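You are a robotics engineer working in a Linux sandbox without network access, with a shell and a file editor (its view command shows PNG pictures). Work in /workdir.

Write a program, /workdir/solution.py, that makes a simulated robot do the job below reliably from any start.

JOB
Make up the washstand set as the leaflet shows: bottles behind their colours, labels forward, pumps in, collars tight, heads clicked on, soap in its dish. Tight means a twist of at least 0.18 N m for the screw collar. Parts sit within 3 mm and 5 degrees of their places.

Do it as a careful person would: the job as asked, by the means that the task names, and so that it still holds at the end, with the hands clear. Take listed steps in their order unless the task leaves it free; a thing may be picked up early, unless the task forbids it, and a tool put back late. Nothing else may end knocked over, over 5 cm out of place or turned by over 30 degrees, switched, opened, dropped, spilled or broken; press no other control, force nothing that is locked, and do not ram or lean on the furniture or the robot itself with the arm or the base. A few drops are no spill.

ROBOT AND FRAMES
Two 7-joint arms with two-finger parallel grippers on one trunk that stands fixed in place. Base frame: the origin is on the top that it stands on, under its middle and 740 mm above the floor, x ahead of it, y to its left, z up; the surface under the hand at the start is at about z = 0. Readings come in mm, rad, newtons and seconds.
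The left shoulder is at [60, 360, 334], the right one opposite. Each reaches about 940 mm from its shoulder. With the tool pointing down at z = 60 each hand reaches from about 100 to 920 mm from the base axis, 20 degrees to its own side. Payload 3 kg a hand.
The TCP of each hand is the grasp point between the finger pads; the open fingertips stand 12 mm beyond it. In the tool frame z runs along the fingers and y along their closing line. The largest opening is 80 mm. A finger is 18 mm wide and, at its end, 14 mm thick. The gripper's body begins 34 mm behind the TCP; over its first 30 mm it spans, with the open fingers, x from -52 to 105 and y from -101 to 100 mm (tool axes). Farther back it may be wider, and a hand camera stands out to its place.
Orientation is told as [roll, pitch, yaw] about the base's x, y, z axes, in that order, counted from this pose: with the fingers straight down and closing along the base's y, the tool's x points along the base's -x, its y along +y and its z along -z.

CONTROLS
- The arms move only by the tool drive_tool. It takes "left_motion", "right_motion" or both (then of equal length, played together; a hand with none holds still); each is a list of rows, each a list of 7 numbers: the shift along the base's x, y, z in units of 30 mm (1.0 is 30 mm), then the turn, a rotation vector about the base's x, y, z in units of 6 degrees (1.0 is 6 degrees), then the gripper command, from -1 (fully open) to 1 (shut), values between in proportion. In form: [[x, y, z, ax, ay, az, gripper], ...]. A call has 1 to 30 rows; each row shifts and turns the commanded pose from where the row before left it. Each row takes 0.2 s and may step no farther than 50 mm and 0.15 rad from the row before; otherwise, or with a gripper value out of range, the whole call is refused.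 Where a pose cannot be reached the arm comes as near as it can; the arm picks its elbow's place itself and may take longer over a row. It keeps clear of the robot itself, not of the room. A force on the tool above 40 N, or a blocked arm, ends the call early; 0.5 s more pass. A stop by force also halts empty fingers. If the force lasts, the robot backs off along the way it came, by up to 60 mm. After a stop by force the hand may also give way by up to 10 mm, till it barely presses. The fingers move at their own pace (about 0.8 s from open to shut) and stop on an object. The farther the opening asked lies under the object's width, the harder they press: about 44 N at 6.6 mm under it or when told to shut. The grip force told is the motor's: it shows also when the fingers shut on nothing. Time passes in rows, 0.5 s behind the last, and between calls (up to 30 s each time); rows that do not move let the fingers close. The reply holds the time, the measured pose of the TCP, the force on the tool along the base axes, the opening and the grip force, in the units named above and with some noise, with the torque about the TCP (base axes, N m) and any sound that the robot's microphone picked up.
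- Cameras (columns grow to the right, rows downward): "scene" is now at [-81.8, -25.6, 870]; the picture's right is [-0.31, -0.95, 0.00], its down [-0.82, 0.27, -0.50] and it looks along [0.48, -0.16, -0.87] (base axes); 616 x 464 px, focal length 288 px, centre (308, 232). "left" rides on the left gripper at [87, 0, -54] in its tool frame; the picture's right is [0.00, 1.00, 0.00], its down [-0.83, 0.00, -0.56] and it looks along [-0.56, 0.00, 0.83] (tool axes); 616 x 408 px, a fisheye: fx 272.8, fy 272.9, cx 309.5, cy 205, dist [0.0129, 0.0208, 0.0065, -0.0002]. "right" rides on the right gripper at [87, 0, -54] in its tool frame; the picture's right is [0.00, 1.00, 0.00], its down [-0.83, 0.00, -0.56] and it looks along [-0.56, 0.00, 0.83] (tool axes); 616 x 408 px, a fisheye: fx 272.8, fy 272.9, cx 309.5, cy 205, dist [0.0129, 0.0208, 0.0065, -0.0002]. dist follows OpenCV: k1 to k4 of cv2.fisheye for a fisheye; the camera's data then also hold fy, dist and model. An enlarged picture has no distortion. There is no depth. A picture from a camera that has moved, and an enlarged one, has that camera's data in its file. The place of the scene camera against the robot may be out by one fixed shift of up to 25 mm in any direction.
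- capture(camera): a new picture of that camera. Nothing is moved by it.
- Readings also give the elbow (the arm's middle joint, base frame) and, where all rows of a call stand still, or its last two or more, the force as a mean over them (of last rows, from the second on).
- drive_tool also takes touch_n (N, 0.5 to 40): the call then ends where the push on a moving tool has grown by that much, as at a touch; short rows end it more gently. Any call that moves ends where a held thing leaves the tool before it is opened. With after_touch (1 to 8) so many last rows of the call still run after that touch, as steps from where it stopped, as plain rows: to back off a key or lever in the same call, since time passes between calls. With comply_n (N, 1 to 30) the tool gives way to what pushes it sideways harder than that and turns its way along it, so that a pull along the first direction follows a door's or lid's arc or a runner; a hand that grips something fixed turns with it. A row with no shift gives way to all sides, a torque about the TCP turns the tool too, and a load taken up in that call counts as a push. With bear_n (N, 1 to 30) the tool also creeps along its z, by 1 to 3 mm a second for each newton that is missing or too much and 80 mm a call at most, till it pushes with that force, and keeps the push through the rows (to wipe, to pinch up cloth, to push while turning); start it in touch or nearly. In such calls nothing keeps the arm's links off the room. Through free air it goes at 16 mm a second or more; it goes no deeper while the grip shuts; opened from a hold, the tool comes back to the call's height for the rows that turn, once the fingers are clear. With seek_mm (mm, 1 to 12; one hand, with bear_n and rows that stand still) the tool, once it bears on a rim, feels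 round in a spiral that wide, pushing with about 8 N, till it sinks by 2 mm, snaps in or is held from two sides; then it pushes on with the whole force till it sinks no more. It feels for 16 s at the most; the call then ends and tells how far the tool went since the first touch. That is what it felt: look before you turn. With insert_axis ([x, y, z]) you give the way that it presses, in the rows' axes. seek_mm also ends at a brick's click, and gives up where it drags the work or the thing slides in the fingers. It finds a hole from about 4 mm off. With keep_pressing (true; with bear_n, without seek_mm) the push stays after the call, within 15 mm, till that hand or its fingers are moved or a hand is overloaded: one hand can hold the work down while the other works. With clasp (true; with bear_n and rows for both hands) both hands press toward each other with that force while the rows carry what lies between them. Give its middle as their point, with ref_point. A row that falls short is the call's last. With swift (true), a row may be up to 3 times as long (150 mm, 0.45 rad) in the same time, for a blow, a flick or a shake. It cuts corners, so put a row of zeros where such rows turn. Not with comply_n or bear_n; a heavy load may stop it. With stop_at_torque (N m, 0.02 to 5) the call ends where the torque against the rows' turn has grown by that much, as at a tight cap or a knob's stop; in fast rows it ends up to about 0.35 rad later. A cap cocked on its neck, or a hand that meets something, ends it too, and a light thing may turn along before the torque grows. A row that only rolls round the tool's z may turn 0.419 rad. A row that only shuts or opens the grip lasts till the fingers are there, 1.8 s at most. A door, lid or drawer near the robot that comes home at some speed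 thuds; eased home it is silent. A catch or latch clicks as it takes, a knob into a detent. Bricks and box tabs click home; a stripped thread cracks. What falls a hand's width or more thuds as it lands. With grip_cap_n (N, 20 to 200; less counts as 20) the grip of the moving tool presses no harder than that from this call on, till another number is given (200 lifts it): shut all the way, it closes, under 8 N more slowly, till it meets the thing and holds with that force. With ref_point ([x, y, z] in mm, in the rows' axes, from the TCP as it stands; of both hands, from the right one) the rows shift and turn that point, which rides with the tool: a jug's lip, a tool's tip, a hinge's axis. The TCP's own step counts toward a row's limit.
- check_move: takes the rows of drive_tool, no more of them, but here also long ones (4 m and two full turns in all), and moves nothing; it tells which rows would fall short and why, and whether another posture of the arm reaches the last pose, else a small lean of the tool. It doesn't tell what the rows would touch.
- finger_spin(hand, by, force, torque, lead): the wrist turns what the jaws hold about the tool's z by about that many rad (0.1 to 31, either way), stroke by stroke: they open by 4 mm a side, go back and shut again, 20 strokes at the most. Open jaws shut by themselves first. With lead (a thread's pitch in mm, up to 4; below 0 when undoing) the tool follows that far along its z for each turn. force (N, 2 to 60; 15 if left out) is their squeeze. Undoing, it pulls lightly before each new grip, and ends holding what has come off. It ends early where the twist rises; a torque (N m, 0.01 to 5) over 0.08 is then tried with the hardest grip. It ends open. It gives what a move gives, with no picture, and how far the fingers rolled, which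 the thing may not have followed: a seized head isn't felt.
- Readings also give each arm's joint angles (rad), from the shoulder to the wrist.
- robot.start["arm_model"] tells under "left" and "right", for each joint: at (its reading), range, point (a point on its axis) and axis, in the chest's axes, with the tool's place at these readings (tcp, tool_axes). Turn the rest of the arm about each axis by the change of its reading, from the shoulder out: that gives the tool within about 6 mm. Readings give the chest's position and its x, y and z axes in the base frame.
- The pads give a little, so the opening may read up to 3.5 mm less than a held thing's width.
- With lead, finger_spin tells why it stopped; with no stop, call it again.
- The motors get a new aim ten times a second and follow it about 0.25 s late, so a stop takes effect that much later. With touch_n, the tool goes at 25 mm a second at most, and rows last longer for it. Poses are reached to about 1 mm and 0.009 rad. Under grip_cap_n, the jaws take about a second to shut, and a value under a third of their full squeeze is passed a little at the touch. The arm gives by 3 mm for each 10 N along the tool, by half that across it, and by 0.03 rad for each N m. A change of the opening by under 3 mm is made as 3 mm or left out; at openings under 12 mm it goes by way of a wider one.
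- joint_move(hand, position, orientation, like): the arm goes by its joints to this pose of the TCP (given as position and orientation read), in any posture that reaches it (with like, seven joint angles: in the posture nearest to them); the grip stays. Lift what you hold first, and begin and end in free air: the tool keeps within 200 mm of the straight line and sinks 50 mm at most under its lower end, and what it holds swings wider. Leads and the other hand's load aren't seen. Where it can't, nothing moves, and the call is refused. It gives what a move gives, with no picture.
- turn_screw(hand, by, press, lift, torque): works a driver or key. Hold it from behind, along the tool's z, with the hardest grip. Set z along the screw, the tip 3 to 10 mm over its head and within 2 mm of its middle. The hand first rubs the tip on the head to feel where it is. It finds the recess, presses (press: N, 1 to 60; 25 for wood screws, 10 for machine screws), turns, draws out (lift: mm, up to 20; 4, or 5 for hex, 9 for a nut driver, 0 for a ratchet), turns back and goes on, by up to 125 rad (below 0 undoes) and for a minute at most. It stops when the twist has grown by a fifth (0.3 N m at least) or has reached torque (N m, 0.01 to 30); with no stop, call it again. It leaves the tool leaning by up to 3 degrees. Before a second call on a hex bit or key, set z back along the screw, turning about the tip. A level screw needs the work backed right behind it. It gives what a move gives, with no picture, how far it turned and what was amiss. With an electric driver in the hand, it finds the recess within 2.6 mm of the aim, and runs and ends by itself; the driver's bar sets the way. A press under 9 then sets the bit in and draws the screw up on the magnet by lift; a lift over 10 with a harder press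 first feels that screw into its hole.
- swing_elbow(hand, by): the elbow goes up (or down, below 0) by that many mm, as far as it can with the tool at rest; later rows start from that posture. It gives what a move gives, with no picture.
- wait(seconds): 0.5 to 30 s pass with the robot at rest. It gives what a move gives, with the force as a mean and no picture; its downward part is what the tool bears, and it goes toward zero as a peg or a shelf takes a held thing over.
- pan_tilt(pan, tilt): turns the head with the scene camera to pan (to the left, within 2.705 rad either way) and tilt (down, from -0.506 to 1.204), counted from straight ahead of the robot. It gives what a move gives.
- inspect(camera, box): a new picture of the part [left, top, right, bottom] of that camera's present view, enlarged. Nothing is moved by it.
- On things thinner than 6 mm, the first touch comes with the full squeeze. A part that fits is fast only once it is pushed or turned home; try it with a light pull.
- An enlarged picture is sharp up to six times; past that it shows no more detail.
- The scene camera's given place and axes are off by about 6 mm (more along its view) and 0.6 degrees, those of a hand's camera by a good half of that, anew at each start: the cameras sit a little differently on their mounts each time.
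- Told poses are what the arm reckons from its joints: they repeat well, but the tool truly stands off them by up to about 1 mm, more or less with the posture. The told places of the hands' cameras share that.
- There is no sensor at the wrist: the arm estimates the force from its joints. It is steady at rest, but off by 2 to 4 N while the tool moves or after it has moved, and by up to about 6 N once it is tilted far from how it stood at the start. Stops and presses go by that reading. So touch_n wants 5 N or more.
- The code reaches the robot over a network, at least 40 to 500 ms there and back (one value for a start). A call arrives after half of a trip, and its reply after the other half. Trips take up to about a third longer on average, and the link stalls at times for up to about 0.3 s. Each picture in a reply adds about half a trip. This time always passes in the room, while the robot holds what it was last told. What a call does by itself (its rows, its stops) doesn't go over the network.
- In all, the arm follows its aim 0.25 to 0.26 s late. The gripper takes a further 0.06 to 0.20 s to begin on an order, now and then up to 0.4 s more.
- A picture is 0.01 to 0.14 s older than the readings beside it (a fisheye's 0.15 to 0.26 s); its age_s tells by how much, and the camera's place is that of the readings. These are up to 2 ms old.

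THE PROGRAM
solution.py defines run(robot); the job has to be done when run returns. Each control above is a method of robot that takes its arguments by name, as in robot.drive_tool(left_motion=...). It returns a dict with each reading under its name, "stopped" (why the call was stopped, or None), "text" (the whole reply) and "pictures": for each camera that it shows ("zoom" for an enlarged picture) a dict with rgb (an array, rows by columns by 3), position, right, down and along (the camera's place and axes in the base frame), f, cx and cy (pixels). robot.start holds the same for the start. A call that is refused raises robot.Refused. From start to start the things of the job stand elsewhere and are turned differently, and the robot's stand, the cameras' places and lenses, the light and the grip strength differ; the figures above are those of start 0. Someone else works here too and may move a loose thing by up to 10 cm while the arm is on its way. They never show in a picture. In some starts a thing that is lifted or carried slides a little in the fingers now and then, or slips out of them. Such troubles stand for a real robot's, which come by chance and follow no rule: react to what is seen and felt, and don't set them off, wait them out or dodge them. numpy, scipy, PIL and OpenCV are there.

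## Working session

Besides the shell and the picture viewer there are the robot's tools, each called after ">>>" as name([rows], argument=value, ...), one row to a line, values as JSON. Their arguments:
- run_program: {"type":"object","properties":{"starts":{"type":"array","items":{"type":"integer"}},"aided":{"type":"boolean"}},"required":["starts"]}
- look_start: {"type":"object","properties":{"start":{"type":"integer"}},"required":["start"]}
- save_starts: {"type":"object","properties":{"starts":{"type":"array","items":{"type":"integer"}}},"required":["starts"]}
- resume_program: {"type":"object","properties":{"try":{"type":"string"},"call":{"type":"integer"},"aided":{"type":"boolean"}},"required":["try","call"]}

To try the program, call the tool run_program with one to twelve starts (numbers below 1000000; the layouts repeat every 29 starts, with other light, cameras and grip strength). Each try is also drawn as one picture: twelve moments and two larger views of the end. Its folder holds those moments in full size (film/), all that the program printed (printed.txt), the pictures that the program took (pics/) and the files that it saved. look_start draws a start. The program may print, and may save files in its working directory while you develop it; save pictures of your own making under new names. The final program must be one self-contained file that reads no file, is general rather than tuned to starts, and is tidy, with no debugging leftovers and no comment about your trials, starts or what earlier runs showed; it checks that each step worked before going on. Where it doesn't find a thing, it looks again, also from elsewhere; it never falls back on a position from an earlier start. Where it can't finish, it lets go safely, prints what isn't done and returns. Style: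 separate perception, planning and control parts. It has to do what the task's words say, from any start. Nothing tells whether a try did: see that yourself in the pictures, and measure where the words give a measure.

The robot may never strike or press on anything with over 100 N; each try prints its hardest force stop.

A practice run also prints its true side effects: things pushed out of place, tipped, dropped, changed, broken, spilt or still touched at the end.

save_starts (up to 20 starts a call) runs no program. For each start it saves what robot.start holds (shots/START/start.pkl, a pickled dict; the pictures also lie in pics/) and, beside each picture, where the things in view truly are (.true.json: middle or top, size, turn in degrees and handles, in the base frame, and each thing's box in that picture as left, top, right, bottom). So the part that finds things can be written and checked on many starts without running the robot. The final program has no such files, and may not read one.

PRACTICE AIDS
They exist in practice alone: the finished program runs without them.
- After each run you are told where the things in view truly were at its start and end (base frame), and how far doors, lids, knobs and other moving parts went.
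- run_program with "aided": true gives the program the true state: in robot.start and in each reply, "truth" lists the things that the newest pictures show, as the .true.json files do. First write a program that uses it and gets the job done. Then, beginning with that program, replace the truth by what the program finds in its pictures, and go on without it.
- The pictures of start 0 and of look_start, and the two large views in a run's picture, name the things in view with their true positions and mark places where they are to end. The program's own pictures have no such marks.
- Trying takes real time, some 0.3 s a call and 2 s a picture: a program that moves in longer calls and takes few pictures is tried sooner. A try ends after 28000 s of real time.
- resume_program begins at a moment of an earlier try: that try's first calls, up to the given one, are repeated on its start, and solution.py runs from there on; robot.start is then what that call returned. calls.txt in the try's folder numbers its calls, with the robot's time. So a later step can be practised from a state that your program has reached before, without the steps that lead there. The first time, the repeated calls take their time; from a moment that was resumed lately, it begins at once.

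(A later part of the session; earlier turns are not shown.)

```bash
cd /workdir && cat src/p4_plan.py
```

```text
# ======================================================================================
# Planning
# ======================================================================================

SHOULDER = np.array([60.0, -360.0, 334.0])       # the kinematics are those of the right arm; see Side for the left
JOINT_RANGE = np.array([[-2.862, -1.728, -2.862, 0.105, -2.862, -0.576, -3.648],
                        [2.862, 1.728, 2.862, 3.037, 2.862, 3.124, 2.077]])
JOINT_RESERVE = np.array([0.1, 0.1, 0.1, 0.02, 0.1, 0.08, 0.08])
PAD_DEPTH = 3.0              # the pads' middle lies this far beyond the TCP
BODY_ROOM = 23.0             # the robot refuses to bring a hand nearer than this to its arms and their feet
FAR = 60.0                   # clearances beyond this count alike


def azimuth_of(points):
    return np.arctan2(points[..., 1] - SHOULDER[1], points[..., 0] - SHOULDER[0])


def radius_of(points):
    return np.linalg.norm(points[..., :2] - SHOULDER[:2], axis=-1)


def heading_of(tool):
    return np.arctan2(-tool[..., 0, 1], tool[..., 1, 1])


def distances(tools, tool):
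    """How far tool poses are from one pose, in mm; a turn counts by what it does to the hand's ends."""
    return np.linalg.norm((tools - tool)[..., :3, :], axis=-2) @ (100, 100, 0, 1)


def arm_frames(joints):
    """The tool's pose, the elbow, the wrist and the wrist's bending axis for rows of joint angles."""
    q1, q2, q3, q4, q5, q6, q7 = joints.T
    upper_arm = turn(2, q1) @ turn(1, q2) @ turn(2, q3)
    forearm = upper_arm @ turn(1, q4)
    hand = forearm @ turn(2, q5) @ turn(1, q6)
    elbow = SHOULDER + upper_arm @ (82.5, 0, 316)
    wrist = elbow + forearm @ (-82.5, 0, 384)
    return make_pose(wrist + hand @ (-88, 0, 207), hand @ turn(2, q7)), elbow, wrist, hand[..., 1]


def own_gaps(joints):
    """How much room the forearm and the hand leave to the arm's own shoulder and column."""
    tools, elbow, wrist, axis = arm_frames(joints)
    hinge = 72 * turn(2, joints[:, 0])[:, :, 1]
    shoulder = SHOULDER + np.stack([hinge, -hinge] + [0 * hinge - drop * UP for drop in (0, 80, 160)])
    balls = [(0.75 * wrist + 0.25 * elbow + 80 * axis, 104), (wrist + 60 * axis, 143), (wrist - 45 * axis, 124)]
    balls += [(tools[:, :3] @ (*centre, 1), reach) for centre, reach in (
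        ((0, 0, -215), 146), ((0, 75, -75), 144), ((0, -75, -75), 144), ((90, 0, -65), 134))]
    return np.min([np.linalg.norm(shoulder - centre, axis=2).min(0) - reach for centre, reach in balls], 0)


def postures(tools, near=None):
    """For each tool pose the easiest joint angles that reach it, and how strained they are (inf: none do).

    The last joint is tried all over its range; the other six then follow in closed form. If near gives joint
    angles for each pose, only such postures count as a short straight move of the tool leads to from those.
    """
    if len(tools) > 300:
        halves = [postures(tools[half], near if near is None else near[half]) for half in (np.s_[:300], np.s_[300:])]
        return tuple(map(np.concatenate, zip(*halves)))
    tip, middle = tools[:, :3, 3], JOINT_RANGE.mean(0)
    q7 = (azimuth_of(tip) - heading_of(tools))[:, None] + np.tile(np.arange(-180, 180, 6) * DEG, 2)
    branch = np.repeat((1, -1), q7.shape[1] // 2)
    hand = tools[:, None, :3, :3] @ turn(2, -q7)
    span = tip[:, None] - hand @ (-88, 0, 207) - SHOULDER
    upper, lower = np.hypot(82.5, 316), np.hypot(82.5, 384)
    with np.errstate(invalid='ignore'):
        q4 = (np.arccos(((span ** 2).sum(2) - upper ** 2 - lower ** 2) / (2 * upper * lower))
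              + np.arctan2(82.5, 316) + np.arctan2(82.5, 384))
        in_forearm = turn(1, -q4) @ (82.5, 0, 316) + (-82.5, 0, 384)
        x, y, z = np.einsum('nkij,nki->jnk', hand, span)
        q6 = branch * np.arccos(in_forearm[..., 2] / np.hypot(x, z)) - np.arctan2(x, z)
        q5 = np.arctan2(0, in_forearm[..., 0]) - np.arctan2(y, x * np.cos(q6) + z * np.sin(q6))
        arm = hand @ turn(1, -q6) @ turn(2, -q5) @ turn(1, -q4)
        side = np.where(arm[..., 2, 0] > 0, -1, 1)
        q1 = np.arctan2(side * arm[..., 1, 2], side * arm[..., 0, 2])
        q2 = side * np.arccos(np.clip(arm[..., 2, 2], -1, 1))
        q3 = np.arctan2(side * arm[..., 2, 1], -side * arm[..., 2, 0])
        joints = middle + wrap(np.stack([q1, q2, q3, q4, q5, q6, q7], -1) - middle)
        spare = np.minimum(joints - JOINT_RANGE[0], JOINT_RANGE[1] - joints) / JOINT_RESERVE
        strain = (2 * ramp(spare, 4, 1).sum(2) + 0.4 * q3 ** 2 + joints[..., 4] ** 2
                  + 20 * ramp((arm @ (82.5, 0, 316))[..., 2], 200, 0))
        strain[~(spare > 1).all(2)] = np.inf
    live = np.isfinite(strain)
    room = own_gaps(joints[live])
    strain[live] += np.where(room > 2, 2 * ramp(room, 30, 0), np.inf)
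    change = np.zeros_like(joints) if near is None else np.nan_to_num(joints - near[:, None])
    strain[np.linalg.norm(change[..., 4:], axis=2) > 1.2] = np.inf
    rows, best = np.arange(len(tools)), (strain + 6 * (change ** 2).sum(2)).argmin(1)
    return np.nan_to_num(joints[rows, best]), strain[rows, best]


@dataclass(eq=False)
class Side:
    """One of the two arms. At the same joint angles, each is the other's mirror image."""
    name: str
    flip: np.ndarray         # the factors that take a point to where it would be for the right arm
    rest: np.ndarray         # the posture while the other arm works
    stations: list           # of the survey, as for the right arm: the azimuth and the hand's lean in degrees
    reach: float             # of the survey

    @property
    def shoulder(self):
        return self.flip * SHOULDER

    @property
    def rest_pose(self):
        return self.tools(self.rest[None])[0]

    def mirrored(self, tools):
        signs = np.r_[self.flip, 1]
        return tools * signs * signs[:, None]

    def radius_of(self, points):
        return radius_of(points[..., :2] * self.flip[:2])

    def heading_to(self, point, inward):
        """The heading from the shoulder to a point, turned by an angle toward the other arm."""
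        return self.flip[1] * (azimuth_of(self.flip * point) + inward)

    def tools(self, joints):
        return self.mirrored(arm_frames(joints)[0])

    def postures(self, tools, near=None):
        return postures(self.mirrored(tools), near)

    def posture_before(self, tool, onward=None):
        """The posture for a tool pose, and its strain; if it can be had, one that leads on to the onward pose."""
        joints, strain = self.postures(tool[None])
        if onward is not None:
            later, later_strain = self.postures(onward[None])
            leading, leading_strain = self.postures(tool[None], later)
            if np.isfinite(later_strain + leading_strain):
                joints, strain = leading, leading_strain
        return joints[0], strain[0]


RIGHT = Side('right', np.array([1, 1, 1]), np.array([0.7, 0, -2.1, 1.3, 0, 1.84, -0.4]),
             [(-62, 21), (-40, -6), (-18, 21), (4, -6), (26, 21), (44, -6), (70, -2), (70, 21)], 330)
LEFT = Side('left', np.array([1, -1, 1]), np.array([0.7, -0.38, 0, 1.48, 0, 2.04, 0.7]),
            [(45, 21), (55, -6), (62, 21), (70, -6), (70, 21)], 420)


def box_gaps(tools, boxes, points, as_drums=False, far=FAR):
    """For each tool pose, the least distance from the boxes that ride on it to the points."""
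    gaps = np.full(len(tools), far)
    boxes = np.array(boxes, np.float32)
    low, high = boxes[:, 0].min(0) - far, boxes[:, 1].max(0) + far
    for index, tool in enumerate(tools):
        local = ((points - tool[:3, 3]) @ tool[:3, :3]).astype(np.float32)
        if as_drums:
            local[:, 0], local[:, 1] = np.hypot(local[:, 0], local[:, 1]), 0
        local = local[((local > low) & (local < high)).all(1)]
        if len(local):
            beyond = np.maximum(boxes[:, 0, None] - local, local - boxes[:, 1, None])
            distances = np.linalg.norm(np.maximum(beyond, 0), axis=2) + np.minimum(beyond.max(2), 0)
            gaps[index] = min(far, distances.min())
    return gaps


def forearm_gaps(joints, points):
    """For each posture, the least distance to the points from the wrist's hub, a drum, and from the forearm."""
    def squares(centres):
        return (centres ** 2).sum(1)[:, None] + (points ** 2).sum(1) - 2 * centres @ points.T
    _, elbow, wrist, axis = arm_frames(joints)
    hub = wrist + 33 * axis
    along = axis @ points.T - (hub * axis).sum(1)[:, None]
    beyond = np.maximum([np.sqrt(abs(squares(hub) - along ** 2)) - 55, abs(along) - 92], 0)
    gaps = [np.hypot(*beyond).min(1, initial=FAR), hub[:, 2] - 55 * np.hypot(*axis.T[:2]) - 92 * abs(axis[:, 2])]
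    for share, aside in ((0.3, 60), (0.3, -40), (0.6, 20), (0.6, -20)):
        centres = wrist + share * (elbow - wrist) + aside * axis
        gaps += [np.sqrt(squares(centres).min(1, initial=1e6)) - 66, centres[:, 2] - 66]
    return np.min(gaps, 0)


def table_gaps(tools, boxes):
    corners = np.vstack([box_corners(extent) for extent in boxes])
    return (tools[:, 2, :3] @ corners.T).min(1) + tools[:, 2, 3]


class Obstacles:
    """The things that the arm has to miss. Hosts are those that the fingers work on; way is how the hand rises."""

    def __init__(self, scene, without=None, hosts=(), way=UP):
        def skins(group):
            return np.vstack([place(thing.pose, thing.shape.skin) for thing in group])
        self.all, self.foreign = skins(scene.others(without)), skins(scene.others(without, *hosts))
        self.tall = self.all[(self.all[:, 2] > 90) & (scene.side.radius_of(self.all) > 110)]
        self.side, self.body, self.barred, self.way = scene.side, skins(scene.body), scene.barred, way

    def clearance(self, tools, joints, opening, load=None):
        """The least gap from fingers, hand, forearm and load (its grasp and boxes) to anything."""
        if not len(tools):
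            return np.zeros(0)
        low, high = tools[:, :3, 3].min(0), tools[:, :3, 3].max(0)

        def near(points, reach):
            return points[np.linalg.norm(points - np.clip(points, low, high), axis=1) < reach + FAR]
        fingers, hand = finger_boxes(opening), np.sort(np.array(HAND_BOXES) * self.side.flip, 1)
        gaps = [box_gaps(tools, fingers, near(self.foreign, 80)), table_gaps(tools, fingers) + 3,
                box_gaps(tools, hand, near(self.all, 180)), table_gaps(tools, hand),
                box_gaps(tools, hand, near(self.body, 180), far=FAR + BODY_ROOM) - BODY_ROOM,
                box_gaps(tools, WRIST_DRUMS, near(self.tall, 300), as_drums=True)]
        if load:
            carried = tools @ inverse(load[0])
            gaps += [box_gaps(carried, load[1], near(self.foreign, 140)), table_gaps(carried, load[1])]
        return np.min(gaps + [forearm_gaps(joints, self.side.flip * near(self.tall, 480))], 0)

    def costs(self, tools, opening, rises=(0,), least=2.5):
        """How awkward each tool pose is, also when lifted by the rises; inf where it can't be had."""
        costs, below = np.zeros(len(tools)), np.zeros((len(tools), 7))
        for rise in sorted(rises):
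            live = np.flatnonzero(np.isfinite(costs))
            lifted = shifted(tools[live], rise * self.way)
            joints, strain = self.side.postures(lifted, below[live] if rise else None)
            below[live] = joints
            gaps, reached = np.zeros(len(live)), np.isfinite(strain)
            gaps[reached] = self.clearance(lifted[reached], joints[reached], opening)
            for tool in self.barred:
                strain += 15 * ramp(distances(lifted, tool), 110, 30)
            costs[live] = np.where(gaps > least, np.maximum(costs[live], strain + 30 / np.maximum(gaps, 1)), np.inf)
        return costs


@dataclass
class Grasps:
    """Ways to hold a part. Those of one family are alike once the part is in its place."""
    poses: np.ndarray        # the tool in the part's frame
    widths: np.ndarray
    families: np.ndarray
    costs: np.ndarray


def tip_drop(lean):
    """How far the fingertips reach below the pads' middle at a lean in degrees."""
    return 9 * np.cos(lean * DEG) + 9.5 * abs(np.sin(lean * DEG))


def grasps_of(kind, cramped=False):
    """The grasps on a standing part, or the wider choice for one that is hard to get at."""
    grips, leans, depths, offsets = kind.grips, kind.leans, (0,), (0,)
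    if cramped:
        leans, depths, offsets = range(-32, 57, 3), (0, 4), (-7, 7)
        if not kind.look_alike:
            grips = [(heading + aside, *rest) for heading, *rest in grips for aside in (-5, 0, 5)]
    spout = np.vstack([tube((0, -y, 17.8), (0, -y - 1, 17.8), 3.3) for y in range(13, 36, 3)])
    rows, families = [], {}
    for (heading, width, y, cost), lean, depth, offset in itertools.product(grips, leans, depths, offsets):
        rotation = tool_rotation(heading * DEG, lean * DEG)
        pads = (0, y, max(kind.grip_height, kind.tip_floor + tip_drop(lean))) + offset * turn(2, heading * DEG)[:, 0]
        pose = make_pose(pads - (PAD_DEPTH + depth) * rotation[:, 2], rotation)
        if kind is HEADS and y == 0 and box_gaps(pose[None], finger_boxes(width), spout)[0] < 1:
            continue
        mirrored = kind.symmetry == 180 and heading >= 180
        family = (heading % kind.symmetry if kind.symmetry else 0, -y if mirrored else y, lean, depth, offset)
        rows.append((pose, width, families.setdefault(family, len(families)), cost + (lean / 18) ** 2 + depth / 2))
    return Grasps(*map(np.array, zip(*rows)))


def fallen_grasps(part):
    """The grasps on a part that has fallen over, with the fingers closing on the level and clear of its floor."""
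    axis, rows = part.pose[:3, 2], []
    for point, line, width in part.kind.holds:
        across = part.pose[:3, :3] @ line
        if abs(across[2]) > 0.72:
            continue
        if abs(axis[2]) < 0.7 and not line[2]:
            across = np.cross(axis, UP)
        for side, lean in itertools.product((0, np.pi), range(-35, 56, 5)):
            rotation = tool_rotation(np.arctan2(-across[0], across[1]) + side, lean * DEG)
            pads = place(part.pose, point)
            pads[2] = max(pads[2], max(part.floor, 0) + 0.5 + tip_drop(lean))
            tool = make_pose(pads - PAD_DEPTH * rotation[:, 2], rotation)
            rows.append((inverse(part.pose) @ tool, width, 0, (lean / 30) ** 2))
    return Grasps(*map(np.array, zip(*rows)))


def grasp_costs(obstacles, grasps, pose, play, rises, wanted=None):
    """The cost of each grasp on a part at this pose, with the fingers so much wider than the part."""
    tools = pose @ grasps.poses
    usable = np.full(len(tools), True) if wanted is None else wanted
    costs = np.full(len(tools), np.inf)
    for width in set(grasps.widths[usable]):
        group = usable & (grasps.widths == width)
        costs[group] = obstacles.costs(tools[group], min(80, width + play), rises)
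    return costs


def best_pairs(grasps, picks, puts):
    """(cost, grasp to pick with, grasp to put down with) for each family, the cheapest first."""
< truncated lines 294-395 >
...ls[:, None], end_tools) - 2
        wanted = np.minimum(margin, wanted.min(1))
        return all((room(samples[part]) >= wanted[part]).all() for part in (np.s_[2::6], np.s_[:]))

    for floor, margin in ((NECK_TOP + 12, 25), (0, 25), (0, 9)):
        route = next(filter(is_free, routes_over(start, goal)), None)
        if not route and not floor:
            out, home = (way_out(is_free, room, end) for end in ends)
            middle = (next(filter(is_free, routes_over(out[-1], home[-1])), None)
                      or search_route(is_free, out[-1], home[-1]))
            route = middle and out[:-1] + middle + home[-2::-1]
        if route:
            return shortened(route, is_free)
    raise NoWay('there is no free way for the arm')


def view_poses(target, distance, headings, leans):
    """Tool poses from which the camera has the target in the part of its view that is free of the fingers."""
    rotations = np.array([tool_rotation(heading, lean) for heading in headings for lean in leans])
    sight = np.array([-np.sin(24 * DEG), 0, np.cos(24 * DEG)])
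    return make_pose(target - rotations @ (CAMERA_IN_TOOL[:3, 3] + distance * sight), rotations)


def survey_poses(side, variant):
    """Tool poses high over the table whose pictures together show what an arm can see. Each variant has its own."""
    aside, farther, height = [(0, 0, 380), (-10, 60, 370), (8, 30, 340)][variant % 3]
    return side.mirrored(np.array([
        make_pose(place(flat_pose(*SHOULDER[:2], 0, (azimuth + aside) * DEG), (side.reach + farther, 0, height)),
                  tool_rotation((azimuth + aside) * DEG, lean * DEG)) for azimuth, lean in side.stations]))


def plan_view(scene, joints, points, distance=230, heading=None, leans=(-10, 5, 20, 35), lowest=175, normals=None):
    """A tool pose near the present posture with a clear view of the points, about from the heading if given.

    Points that have normals are only seen from the side that they face.
    """
    headings = np.arange(0, 360, 30) * DEG if heading is None else heading + np.arange(-45, 46, 15) * DEG
    obstacles, screens, best = Obstacles(scene), scene.screens(), (np.inf, None)
    for farther in (0, 60, 130):
        tools = view_poses(points.mean(0), distance + farther, headings, np.array(leans) * DEG)
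        costs = obstacles.costs(tools, 80, least=18) + np.where(tools[:, 2, 3] < lowest, np.inf, farther / 15)
        costs += 0.5 * np.linalg.norm(scene.side.postures(tools)[0] - joints, axis=1)
        costs += 20 * ramp(tools[:, 0, 3], 100, 0)
        if heading is not None:
            costs += 4 * abs(wrap(heading_of(tools) - heading))
        for cost, tool in zip(costs[costs < best[0]], tools[costs < best[0]]):
            eye = place(tool, CAMERA_IN_TOOL[:3, 3])
            unseen = blocked(eye, points + 0.1 * (eye - points), screens)
            if normals is not None:
                unseen |= (unit(eye - points) * normals).sum(1) < 0.3
            if unseen.mean() < 0.85 and cost + 30 * unseen.mean() < best[0]:
                best = (cost + 30 * unseen.mean(), tool)
    if best[1] is None:
        raise NoWay('there is no place to look from')
    return best[1]


PICK_PLAY, PUT_PLAY = 16, 10         # by so much the fingers open wider than the part
LOW_HOVER = 10
DETOUR = 14                          # the cost of putting a part down on its way
LAID, FLIPPED = 60, 120              # the cost of leaving it on its side, or upside down


@dataclass
class Transfer:
    """A way to take a part: the tool in the part's frame when it grips, and as it counts from then on."""
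    cost: float
    part: Thing
    pick: np.ndarray
    put: np.ndarray
    width: float
    direct: bool = True      # the part can go on to its seat without being put down
    cramped: bool = False    # the hand has room only close to the grasp

    @property
    def hover(self):
        return LOW_HOVER if self.cramped else HOVER

    @property
    def lift(self):
        return LOW_HOVER if self.cramped else self.part.kind.lift


def pick_costs(scene, part, grasps, hosts, wanted=None, cramped=False):
    hosts = [part] + [host for host in hosts if np.linalg.norm((host.middle - part.middle)[:2]) < host.shape.radius]
    rises = (0, LOW_HOVER) if cramped else {0, HOVER, part.kind.lift}
    return grasp_costs(Obstacles(scene, hosts=hosts), grasps, part.pose, PICK_PLAY, rises, wanted)


def put_costs(scene, part, grasps, seat, wanted=None):
    obstacles = Obstacles(scene, part, seat.hosts, seat.way())
    return grasp_costs(obstacles, grasps, seat.goal(), PUT_PLAY, {0, HOVER, seat.rise}, wanted)


def plan_transfers(scene, part, seat):
    """The ways to take an upright part straight to its seat, one for each family of grasps."""
    grasps = grasps_of(part.kind)
    picks = pick_costs(scene, part, grasps, seat.hosts + seat.sources)
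    puts = put_costs(scene, part, grasps, seat, np.isin(grasps.families, grasps.families[np.isfinite(picks)]))
    return [Transfer(cost, part, grasps.poses[pick], grasps.poses[put], grasps.widths[pick])
            for cost, pick, put in best_pairs(grasps, picks, puts)]


def open_places(scene, part, count=5):
    """A few bare places on the table, far from the other things, easy to reach and within the left arm's reach."""
    things = Obstacles(scene, part).all
    room = cKDTree(things[things[:, 2] < 300, :2]).query(scene.bare)[0]
    merits = (np.minimum(room, 120) - 0.15 * abs(scene.side.radius_of(scene.bare) - 450)
              - 0.3 * np.maximum(LEFT.radius_of(scene.bare) - 750, 0)
              - 0.03 * np.linalg.norm(scene.bare - part.pose[:2, 3], axis=1))
    chosen = []
    for index in np.argsort(-merits):
        if room[index] > 50 and all(np.linalg.norm(scene.bare[index] - other) > 60 for other in chosen):
            chosen.append(scene.bare[index])
    return [(*spot, 0) for spot in chosen[:count]]


def ways_to_rest(part, grasp, width):
    """(cost, pose) for the ways in which the table lets a part be put down with this grasp, the best first.

    Best is upright, or so nearly that the part falls onto its foot; next, on its side.
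    """
    fingers, rests = grasp[:3, 2], []
    for cost, down, spare in ((0, -UP, part.kind.rights), (LAID, unit(fingers * (1, 1, 0)), 15), (FLIPPED, UP, 0)):
        for miss in range(0, spare + 1, 5) if down @ fingers > -0.5 and down @ down > 0.5 else ():
            below = down + np.tan(miss * DEG) * unit(fingers - (fingers @ down) * down)
            rest = part.shape.resting(unit(below))
            tool = (rest @ grasp)[None]
            fall = max(0, -table_gaps(tool, finger_boxes(width))[0])
            if unit(below) @ fingers > 0.45 and fall < 4 and table_gaps(tool, HAND_BOXES)[0] + fall > 4:
                topple = place(rest, part.shape.bulk)[2] / 2 if cost else 0
                rests.append((cost + miss / 3 + fall + topple, raised(rest, fall)))
    return rests


def aside_poses(scene, part, grasp, width):
    """(cost, pose) for where a part held by this grasp can be let go: in the open, or a pump in its stand."""
    obstacles, places = Obstacles(scene, part), open_places(scene, part)
    for cost, rest in ways_to_rest(part, grasp, width):
        spots = places
        if part.kind is INSERTS and tilt_of(rest) < DEG:
            spots = [(hole - rest)[:3, 3] for hole in scene.holes() if not scene.part_at(hole[:3, 3], part)]
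        if spots:
            goals = np.array([flat_pose(*spot, yaw * DEG) @ rest for spot in spots for yaw in ALL_ROUND[::2]])
            costs = obstacles.costs(goals @ grasp, min(80, width + PUT_PLAY), (0, part.kind.lift))
            costs += cost + np.repeat(np.arange(len(spots)), len(goals) // len(spots))
            if np.isfinite(costs.min()):
                return [(costs[index], goals[index]) for index in np.argsort(costs)[:np.isfinite(costs).sum()]]
    return []


def plan_aside(scene, part, grasp, width, seat=None):
    """The pose in which to put a part down for a while, such that it then gets on well: onto its foot, or to a seat."""
    def to_foot(pose):
        moved.pose = pose
        return (pick_costs(later, moved, grasps, [], wanted) + grasps.costs).min()

    def to_seat(pose):
        moved.pose = flat_pose(*pose[:2, 3], 0, yaw_of(pose))
        pairs = best_pairs(grasps, pick_costs(later, moved, grasps, [], wanted), puts)
        return pairs[0][0] if pairs else np.inf

    choices = aside_poses(scene, part, grasp, width)
    if not choices:
        raise Trouble(f'there is no place to put the {part.name} down')
    later, moved = copy.copy(scene), copy.copy(part)
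    later.things, moved.pose = scene.others(part) + [moved], choices[0][1]
    if tilt_of(moved.pose) > 45 * DEG:
        grasps, onward = fallen_grasps(moved), to_foot
        state = LAID if tilt_of(moved.pose) < 135 * DEG else FLIPPED
        wanted = np.array([any(cost < state for cost, _ in ways_to_rest(part, *hold))
                           for hold in zip(grasps.poses, grasps.widths)])
    elif seat and part.kind is not INSERTS and part.front_known:
        grasps, onward, choices = grasps_of(part.kind), to_seat, choices[:24]
        puts = put_costs(scene, part, grasps, seat)
        wanted = np.isin(grasps.families, grasps.families[np.isfinite(puts)])
    else:
        return moved.pose
    return min(choices, key=lambda choice: choice[0] + min(99, onward(choice[1])))[1]


def hemmed_in(scene, caddy):
    """The small loose parts that will be much harder to grip once the bottles stand in the caddy with their pumps."""
    def cost(state, part):
        grasps = grasps_of(part.kind) if part.upright else fallen_grasps(part)
        return (pick_costs(state, part, grasps, []) + grasps.costs).min()
    later = copy.copy(scene)
    later.things = scene.others(*scene.loose(BOTTLES), *scene.loose(INSERTS))
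    for x, (shape, height) in itertools.product(POCKET_X, ((BOTTLE, 0), (INSERT, NECK_TOP))):
        later.add('', shape, caddy.pose @ flat_pose(x, POCKET_Y, POCKET_FLOOR + height))
    return [part for kind in (COLLARS, HEADS, SOAPS) for part in scene.loose(kind)
            if np.linalg.norm(part.middle - caddy.middle) < 240 and cost(later, part) >= max(12, cost(scene, part) + 2)]


def plan_rescue(scene, part, hosts):
    """The best ways, if there are any, to take a part such that it can be put down in the open, upright if it can."""
    plans = []
    for cramped in (False, True):
        if cramped and (any(plan.cost < 2 * DETOUR + 10 for plan in plans) or part.pose[2, 3] > 100):
            break
        grasps = grasps_of(part.kind, cramped) if part.upright else fallen_grasps(part)
        leans = (180 - tilt_of(grasps.poses) / DEG) * part.upright
        costs = pick_costs(scene, part, grasps, hosts, cramped=cramped) + grasps.costs + np.maximum(leans - 40, 0) / 4
        choices = [(costs[index] + rest[0], index) for index in np.argsort(costs)[:min(150, np.isfinite(costs).sum())]
                   for rest in ways_to_rest(part, grasps.poses[index], grasps.widths[index])[:1]]
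        for hope, index in sorted(choices)[:25]:
            grasp, width = grasps.poses[index], grasps.widths[index]
            for cost, _ in aside_poses(scene, part, grasp, width)[:1]:
                plans.append(Transfer(costs[index] + cost * (not part.upright) + DETOUR + 10 * cramped,
                                      part, grasp, grasp, width, False, cramped))
            if plans and plans[-1].cramped == cramped and plans[-1].cost < hope + DETOUR + 10 * cramped + 20:
                break
    return plans


def peep_pose(obstacles, tool, opening, load, points, poor):
    """A pose at or beside the given one from which the load leaves the points in view, unlike the poor ones."""
    away = turn(2, heading_of(tool))[:, 0]
    tools = np.array([spun(shifted(tool, aside * away + up * UP), tool[:3, 3], angle * DEG)
                      for angle in (0, 25, -25, 45, -45)[:5 if poor else 1]
                      for aside, up in ((0, 0), (15, 0), (30, 0), (30, 20), (45, 15), (0, 30), (60, 25))])
    joints, strain = obstacles.side.postures(tools)
    gaps = obstacles.clearance(tools, joints, opening, load)
    costs = np.arange(len(tools)) * 0.02 + sum(abs(wrap(heading_of(tools) - heading_of(pose))) < 0.3 for pose in poor)
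    for index, pose in enumerate(tools):
        screens = [(pose, hand_screens(opening)), (pose @ inverse(load[0]), np.array(load[1]) + [[-3], [3]])]
        costs[index] += blocked(place(pose, CAMERA_IN_TOOL[:3, 3]), points, screens).mean()
    costs[1:][np.isinf(strain[1:]) | (gaps[1:] < min(8, gaps[0] - 0.5))] = np.inf
    return tools[costs.argmin()]


def plan_strokes(scene, stack, collar):
    """The tool in the collar's frame at the start of a clockwise stroke, and the angle free for the stroke."""
    grasps, obstacles = grasps_of(COLLARS), Obstacles(scene, hosts=stack)
    grasps.poses = raised(grasps.poses, 1.5)
    tight = flat_pose(*collar.pose[:2, 3], POCKET_FLOOR + COLLAR_TIGHT)
    costs = grasp_costs(obstacles, grasps, tight, 12, (0, HOVER)) + grasps.costs
    wrists = scene.side.postures(tight @ grasps.poses)[0][:, 6]
    best = (np.inf, None, 0)
    for family in set(grasps.families):
        members = np.flatnonzero(grasps.families == family)
        for first, steps in itertools.product(range(len(members)), (2, 3, 4, 6, 8)):
            span = members[(first - np.arange(steps + 1)) % len(members)]
            cost = costs[span].max() + 30 / steps
            if cost < best[0] and (abs(np.diff(wrists[span])) < 0.7).all():
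                best = (cost, grasps.poses[span[0]], steps * 2 * np.pi / len(members))
    if best[1] is None:
        raise NoRoom('there is no room to turn the collar')
    return best[1:]


def plan_press(scene, stack, opening):
    """The tool's pose when the fingertips, or their lower edges if the hand leans, rest on the top of a head."""
    top, tools, costs = place(stack[-1].pose, HEAD_TOP * UP), [], []
    for heading, lean in itertools.product(ALL_ROUND, LEANS):
        rotation = tool_rotation(heading * DEG, lean * DEG)
        tools.append(make_pose(top - rotation @ (-np.clip(lean, -8, 8), 0, 12), rotation))
        costs.append((lean / 10) ** 2)
    costs += Obstacles(scene, hosts=stack).costs(np.array(tools), opening, (0, HOVER))
    if np.isinf(costs.min()):
        raise NoRoom('there is no room to press the head')
    return tools[costs.argmin()]


def plan_regrip(scene, stack, start, goal):
    """The grasp, and its width, with which the top part of a stack can be led from one pose to another."""
    grasps, obstacles = grasps_of(stack[-1].kind), Obstacles(scene, hosts=stack)
    costs = grasps.costs + sum(grasp_costs(obstacles, grasps, pose, PICK_PLAY, (0, HOVER)) for pose in (start, goal))
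    if np.isinf(costs.min()):
        raise NoRoom(f'there is no room to grip the {stack[-1].name} in the set')
    return grasps.poses[costs.argmin()], grasps.widths[costs.argmin()]
```

```bash
cd /workdir && sed -n 290,398p src/p4_plan.py
```

```text
def best_pairs(grasps, picks, puts):
    """(cost, grasp to pick with, grasp to put down with) for each family, the cheapest first."""
    pairs = []
    for family in set(grasps.families):
        members = np.flatnonzero(grasps.families == family)
        pick, put = members[picks[members].argmin()], members[puts[members].argmin()]
        pairs.append((picks[pick] + puts[put] + grasps.costs[pick], pick, put))
    return sorted(pair for pair in pairs if np.isfinite(pair[0]))


def routes_over(start, goal):
    """The straight way between two postures, then ways that pass ever higher over the table."""
    yield [start, goal]
    for height, reach in itertools.product((155, 225, 265, 315, 370, 430), (700, 430)):
        overs = arm_frames(np.array([start, goal]))[0]
        overs[:, 2, 3] = np.maximum(overs[:, 2, 3], height)
        radii, outward = radius_of(overs[:, :3, 3]), turn(2, azimuth_of(overs[:, :3, 3]))[:, :, 0]
        overs[:, :3, 3] -= np.maximum(radii - reach, 0)[:, None] * outward
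        for _ in range(5):
            joints, strain = postures(overs)
            overs[:, :3, 3] += 25 * (strain > 3)[:, None] * outward
        if np.isfinite(strain).all():
            yield [start, *joints, goal]


def search_route(is_free, start, goal):
    """A way between two postures from two random trees that grow toward easy postures and toward each other."""
    random = np.random.default_rng(0)
    azimuths = random.uniform(-1.5, 1.7, 300)
    easy, strain = postures(np.array([
        make_pose(place(flat_pose(*SHOULDER[:2], 0, azimuth), random.uniform((280, 0, 100), (600, 0, 450))),
                  tool_rotation(random.uniform(-np.pi, np.pi), random.uniform(-0.4, 0.4))) for azimuth in azimuths]))
    trees = [[[start]], [[goal]]]        # a node is the whole way to it
    for index, target in enumerate(easy[strain < 4]):
        own, other = trees[index % 2], trees[1 - index % 2]
        for _ in range(4):
            way = min(own, key=lambda way: np.linalg.norm(way[-1] - target))
            step = way[-1] + random.uniform(0.15, 0.9) * unit(unit(target - way[-1]) + random.normal(0, 0.25, 7))
            if not is_free([way[-1], step]):
                break
            own.append(way + [step])
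            rest = min(other, key=lambda way: np.linalg.norm(way[-1] - step))
            if is_free([step, rest[-1]]):
                route = own[-1] + rest[::-1]
                return route[::-1] if index % 2 else route
    return None


def way_out(is_free, room, start):
    """Postures that lead out of a cramped one, by small random steps toward more room, height and ease."""
    def ease(joints):
        tools = arm_frames(joints)[0]
        return (np.minimum(room(joints), 35) + 0.5 * np.minimum(own_gaps(joints), 35)
                + 0.25 * np.minimum(tools[:, 2, 3], 280) + 0.15 * np.minimum(radius_of(tools[:, :3, 3]), 360)
                - 40 * tools[:, 2, 2] - abs(joints[:, [2, 4]]) @ (5, 10))
    random, way, trend = np.random.default_rng(0), [start], np.zeros(7)
    for _ in range(30):
        steps = random.normal(0, 1, (40, 7)) * random.uniform(0.01, 0.1, (40, 1)) * (1, 1, 1, 1, 2, 2, 2)
        steps += random.uniform(0, 1.5, (40, 1)) * trend
        tries = np.clip(way[-1] + np.vstack([np.zeros(7), steps]), JOINT_RANGE[0] + 0.015, JOINT_RANGE[1] - 0.015)
        eases = ease(tries)
        best = next((index for index in np.argsort(-eases)[:6]
                     if eases[index] > eases[0] + 0.5 and is_free([way[-1], tries[index]])), None)
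        trend = trend / 2 if best is None else tries[best] - way[-1]
        if best is not None:
            way.append(tries[best])
    return way


def shortened(route, is_free):
    """The route without the postures that it can do without."""
    short = [0]
    while short[-1] < len(route) - 1:
        here = short[-1]
        fars = np.unique(np.geomspace(1, len(route) - 1 - here, 9).round().astype(int))[:0:-1] + here
        short.append(next((far for far in fars if is_free([route[here], route[far]])), here + 1))
    return [route[index] for index in short]


def plan_route(obstacles, start, goal, opening, load=None):
    """Postures that lead from the start posture to the goal posture, clear of the things and of the arm itself.

    If it can, the route passes over the height of a bottle, since a bottle may not be where it was seen.
    """
    def room(joints):
        return obstacles.clearance(obstacles.side.tools(joints), joints, opening, load)
    start = np.clip(start, JOINT_RANGE[0] + 0.015, JOINT_RANGE[1] - 0.015)
    ends = np.array([start, goal])
    end_tools = obstacles.side.tools(ends)
    end_gaps, own_room = room(ends), min(0, own_gaps(ends).min() - 1)
    steepest = min(np.cos(50 * DEG), -end_tools[:, 2, 2].max() - 0.1)
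    lowest = table_gaps(end_tools @ inverse(load[0]), load[1]) if load else end_tools[:, 2, 3] - 12
    hang = (end_tools[:, 2, 3] - lowest).max()

    def is_free(route):
        samples = np.vstack([np.linspace(a, b, 2 + int((abs(b - a) / (*6 * [0.05], 0.15)).max()))
                             for a, b in zip(route, route[1:])])
        tools = obstacles.side.tools(samples)
        under_way = np.linalg.norm(tools[:, None, :2, 3] - end_tools[:, :2, 3], axis=2).min(1) > 40
        if (((samples < JOINT_RANGE[0] + 0.01) | (samples > JOINT_RANGE[1] - 0.01)).any()
                or own_gaps(samples).min() < own_room or -tools[:, 2, 2].max() < steepest
                or (tools[under_way, 2, 3] - hang < floor).any()):
            return False
        wanted = np.minimum(end_gaps, 0.7 * end_gaps) + margin / 300 * distances(tools[:, None], end_tools) - 2
        wanted = np.minimum(margin, wanted.min(1))
        return all((room(samples[part]) >= wanted[part]).all() for part in (np.s_[2::6], np.s_[:]))
```

```bash
cd /workdir && cat src/p5_control.py
```

```text
# ======================================================================================
# Control
# ======================================================================================

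TWIST = 0.33                 # N m: well over the asked twist, as the arm only estimates it
SHORT_STROKE = 32 * DEG      # in a longer one, a collar that no longer turns could roll out from between the pads


def rows_between(start, goal, step, opening):
    """drive_tool's rows for a straight move in steps of at most so many mm."""
    shift = goal[:3, 3] - start[:3, 3]
    twist = rotation_vector(goal[:3, :3] @ start[:3, :3].T)
    count = int(max(1, np.ceil(np.linalg.norm(shift) / step), np.ceil(np.linalg.norm(twist) / 0.13)))
    grip = np.clip(1 - opening / 40, -1, 1)
    return [[float(value) for value in (*shift / count / 30, *twist / count / (6 * DEG), grip)]] * count


class Arm:
    """Moves one arm, takes pictures with its camera and keeps the newest readings."""

    def __init__(self, robot, side):
        self.robot, self.side, self.calibration = robot, side, Calibration()
        self.reading = dict(robot.start)
        self.lens = {key: value for key, value in robot.start['pictures'][side.name].items() if key != 'rgb'}
        self.aim = self.tool         # the commanded pose
        self.opening = 80.0          # the commanded opening
        self.gripped = 0.0           # the width at which the fingers last came to rest
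        self.snaps = 0               # so many have been heard

    def told(self, name):
        return self.reading[f'{self.side.name}_{name}']

    @property
    def tool(self):
        rotation = Rotation.from_euler('xyz', self.told('orientation')).as_matrix() @ TOOL_DOWN
        return make_pose(self.told('position'), rotation)

    @property
    def joints(self):
        return np.array(self.told('joint angles'))

    @property
    def width(self):
        return self.told('grip_width')

    def call(self, control, **arguments):
        try:
            reply = getattr(self.robot, control)(**arguments)
        except self.robot.Refused as refusal:
            raise Trouble(f'{control} was refused: {refusal}') from None
        self.reading.update(reply)
        self.snaps += 'snap' in reply['text']
        return reply

    def drive(self, rows, **options):
        return self.call('drive_tool', **{f'{self.side.name}_motion': rows}, **options)

    def trace(self, poses, step=35, **options):
        """Moves the tool through the poses in straight lines. Tells whether it got through with no stop."""
        legs = list(zip([self.aim, *poses], [*poses, poses[-1]]))
        rows = [row for start, goal in legs for row in rows_between(start, goal, step, self.opening)]
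        for first in range(0, len(rows), 30):
            reply = self.drive(rows[first:first + 30], **options)
            if reply['stopped']:
                self.aim = self.tool
                if ('force on the tool' if 'touch_n' in options else 'torque grew') not in reply['stopped']:
                    raise Trouble(f'the move was stopped: {reply["stopped"]}')
                return False
        self.aim = poses[-1]
        return True

    def glide(self, goal, step=35):
        """Moves the tool in a straight line through free air."""
        self.trace([goal], step)
        if distances(self.tool, goal) > 12:
            self.aim = self.tool
            raise Trouble('the arm fell short')

    def rise_to(self, height):
        self.glide(raised(self.aim, max(0, height - self.aim[2, 3])))

    def feel(self, goal, step=3, force=7):
        """Moves the tool slowly in a straight line. Tells whether it touched something on the way."""
        return not self.trace([goal], step, touch_n=force)

    def settle(self, goal):
        """Glides to a pose and takes out what the arm then stands off it."""
        self.glide(goal)
        miss = goal[:3, 3] - self.tool[:3, 3]
        if np.linalg.norm(miss[:2]) > 0.5:
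            self.glide(shifted(goal, miss))

    def grip(self, opening, **options):
        """Sets the fingers. Once they have let go of something, the commanded pose is taken from the readings."""
        held, self.opening = self.opening == 0, opening
        self.drive(rows_between(self.aim, self.aim, 1, opening), **options)
        self.gripped = self.width
        if held and opening:
            self.aim = self.tool

    def swing(self, joints, whole=True):
        """Goes by the joints to a posture.

        If the robot finds no way for the whole move, it is made in short pieces, at need with the tool led straight.
        """
        goal = self.side.tools(joints[None])[0]
        orientation = Rotation.from_matrix(goal[:3, :3] @ TOOL_DOWN).as_euler('xyz')
        try:
            stopped = self.call('joint_move', hand=self.side.name, position=goal[:3, 3].tolist(),
                                orientation=orientation.tolist(), like=joints.tolist())['stopped']
        except Trouble:
            if whole:
                for piece in np.linspace(self.joints, joints, 2 + int(abs(joints - self.joints).max() / 0.12))[1:]:
                    self.swing(piece, whole=False)
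                return
            stopped = not self.trace([goal], step=20)
        self.aim = goal
        if stopped or distances(self.tool, goal) > 12:
            self.aim = self.tool
            raise Trouble(f'the arm was stopped: {stopped}') if stopped else NoWay('the arm fell short')

    def follow(self, route):
        """Swings through the postures of a route, in pieces so short that the tool's path stays known.

        If the arm falls short, it goes back the way it came.
        """
        passed = []
        try:
            for start, goal in zip(route, route[1:]):
                ends = arm_frames(np.linspace(start, goal, 3))[0][:, :3, 3]
                bulge = np.linalg.norm(ends[1] - (ends[0] + ends[2]) / 2)
                if abs(goal - start).max() > 0.004:
                    for joints in np.linspace(start, goal, 2 + int(np.sqrt(bulge / 35)))[1:]:
                        passed.append(self.joints)
                        self.swing(joints)
        except NoWay:
            for joints in reversed(passed):
                self.swing(joints)
            raise

    def as_picture(self, data):
        return Picture(data, self.calibration, (self.tool, hand_screens(self.width)))

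    def capture(self):
        return self.as_picture(self.call('capture', camera=self.side.name)['pictures'][self.side.name])

    def zoom(self, points, margin):
        """An enlarged picture of the points, with so many mm around them."""
        camera = self.tool @ CAMERA_IN_TOOL @ self.calibration.mount
        local = place(inverse(camera), points)
        pixels = to_pixels(self.lens, local)
        middle = (pixels.min(0) + pixels.max(0)) / 2
        half = np.ptp(pixels, axis=0).max() / 2 + margin * self.lens['f'] / np.linalg.norm(local, axis=1).min()
        half = np.clip(half, 40, 200)
        middle = np.clip(middle, half, np.array([616, 408]) - half)
        box_ = [int(value) for value in (*middle - half, *middle + half)]
        return self.as_picture(self.call('inspect', camera=self.side.name, box=box_)['pictures']['zoom'])


def screw_down(arm, tight, locate, grasp, angle, height, ease):
    """Turns a collar clockwise stroke by stroke, from a height above its tight pose.

    The open fingers are round the collar before and after. The squeeze is so light that they slip before the
    thread comes to harm. As the bottle wanders in its pocket, locate tells that pose anew now and then.
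    With ease, the collar is first turned back by a stroke. Tells whether the twist, which is only estimated,
    has ended several strokes in a row, and whether the thread's whole length was turned.
    """
    def hand(above, turned):
        return raised(tight, above) @ flat_pose(0, 0, 0, -turned) @ grasp

    def arc(start, end, step=0.125):
        return np.linspace(start, end, 2 + int(abs(end - start) / step))[1:]

    if ease:
        arm.trace([hand(height, turned) for turned in arc(0, angle)])
        arm.grip(0, grip_cap_n=42)
        arm.trace([hand(height, turned) for turned in arc(angle, 0)])
        arm.grip(44)
    loose, thread = (2 * np.pi * min(height + more, COLLAR_LOOSE - COLLAR_TIGHT - 0.2) / THREAD_PITCH + ease * angle
                     for more in (-0.6, 1.3))
    total = stops = 0
    for count in itertools.count(1):
        span = min(angle, max(SHORT_STROKE, 0 if stops else loose - total))
        turns = np.r_[0, arc(0, span, 2 * DEG if stops else 0.125)]
        heights = np.maximum(0, height - THREAD_PITCH * turns / (2 * np.pi))
        arm.grip(0, grip_cap_n=np.interp(total - thread, (2 * np.pi, 5 * np.pi), (27, 42)))
        if not 28 < arm.width < 35:
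            raise (Gone if arm.width < 26 else Trouble)('the grip missed the collar')
        through = arm.trace([hand(*pair) for pair in zip(heights[1:], turns[1:])], stop_at_torque=TWIST)
        turned = wrap(heading_of(hand(0, 0)) - heading_of(arm.tool))
        height, total = np.interp(turned, turns, heights), total + max(turned, 5 * DEG)
        stops = 0 if through else stops + 1
        dbg_stroke(arm, tight, total, turned, through, hand(height, turned))
        arm.grip(44)
        if stops >= (3 if total > thread else 7) or total > thread + 7 * np.pi:
            return stops >= 3, total > thread
        arm.trace([hand(height, back) for back in arc(turned, 0)])
        if count % 2 == 0:
            tight = locate(height)
            arm.settle(hand(height, 0))


def push_home(arm, quick_steps=()):
    """Pushes a head down ever harder till a step after its snap, and takes the load off again.

    The arm gives aside under the load, which would cock the head, so each step takes that out. The push ends early
    if the tool sinks so far that the fingers must be sliding. If the robot stops it, quick pushes along the same
    line follow, one for each of the step lengths.
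    """
    def sunk(pose):
        return start[2, 3] - pose[2, 3]

    def ease():
        if not arm.reading['stopped']:
            arm.trace([raised(start, -sunk(arm.tool))], step=4)
    start, deepest, snaps = arm.tool, arm.aim, arm.snaps
    with suppress(Trouble):
        last = False
        while not last and sunk(deepest) < 28 and sunk(arm.tool) < 9:
            last = arm.snaps > snaps
            deepest = shifted(arm.aim, (start - arm.tool)[:3, 3] * (1, 1, 0) - 2 * UP)
            arm.trace([deepest, deepest])
            dbg_push(arm, start, deepest)
    for step in quick_steps:
        if arm.snaps == snaps and sunk(arm.tool) < 9:
            ease()
            with suppress(Trouble):
                arm.trace([shifted(start, 1.3 * (deepest - start)[:3, 3])], step)
            dbg_push(arm, start, deepest)
    ease()
```

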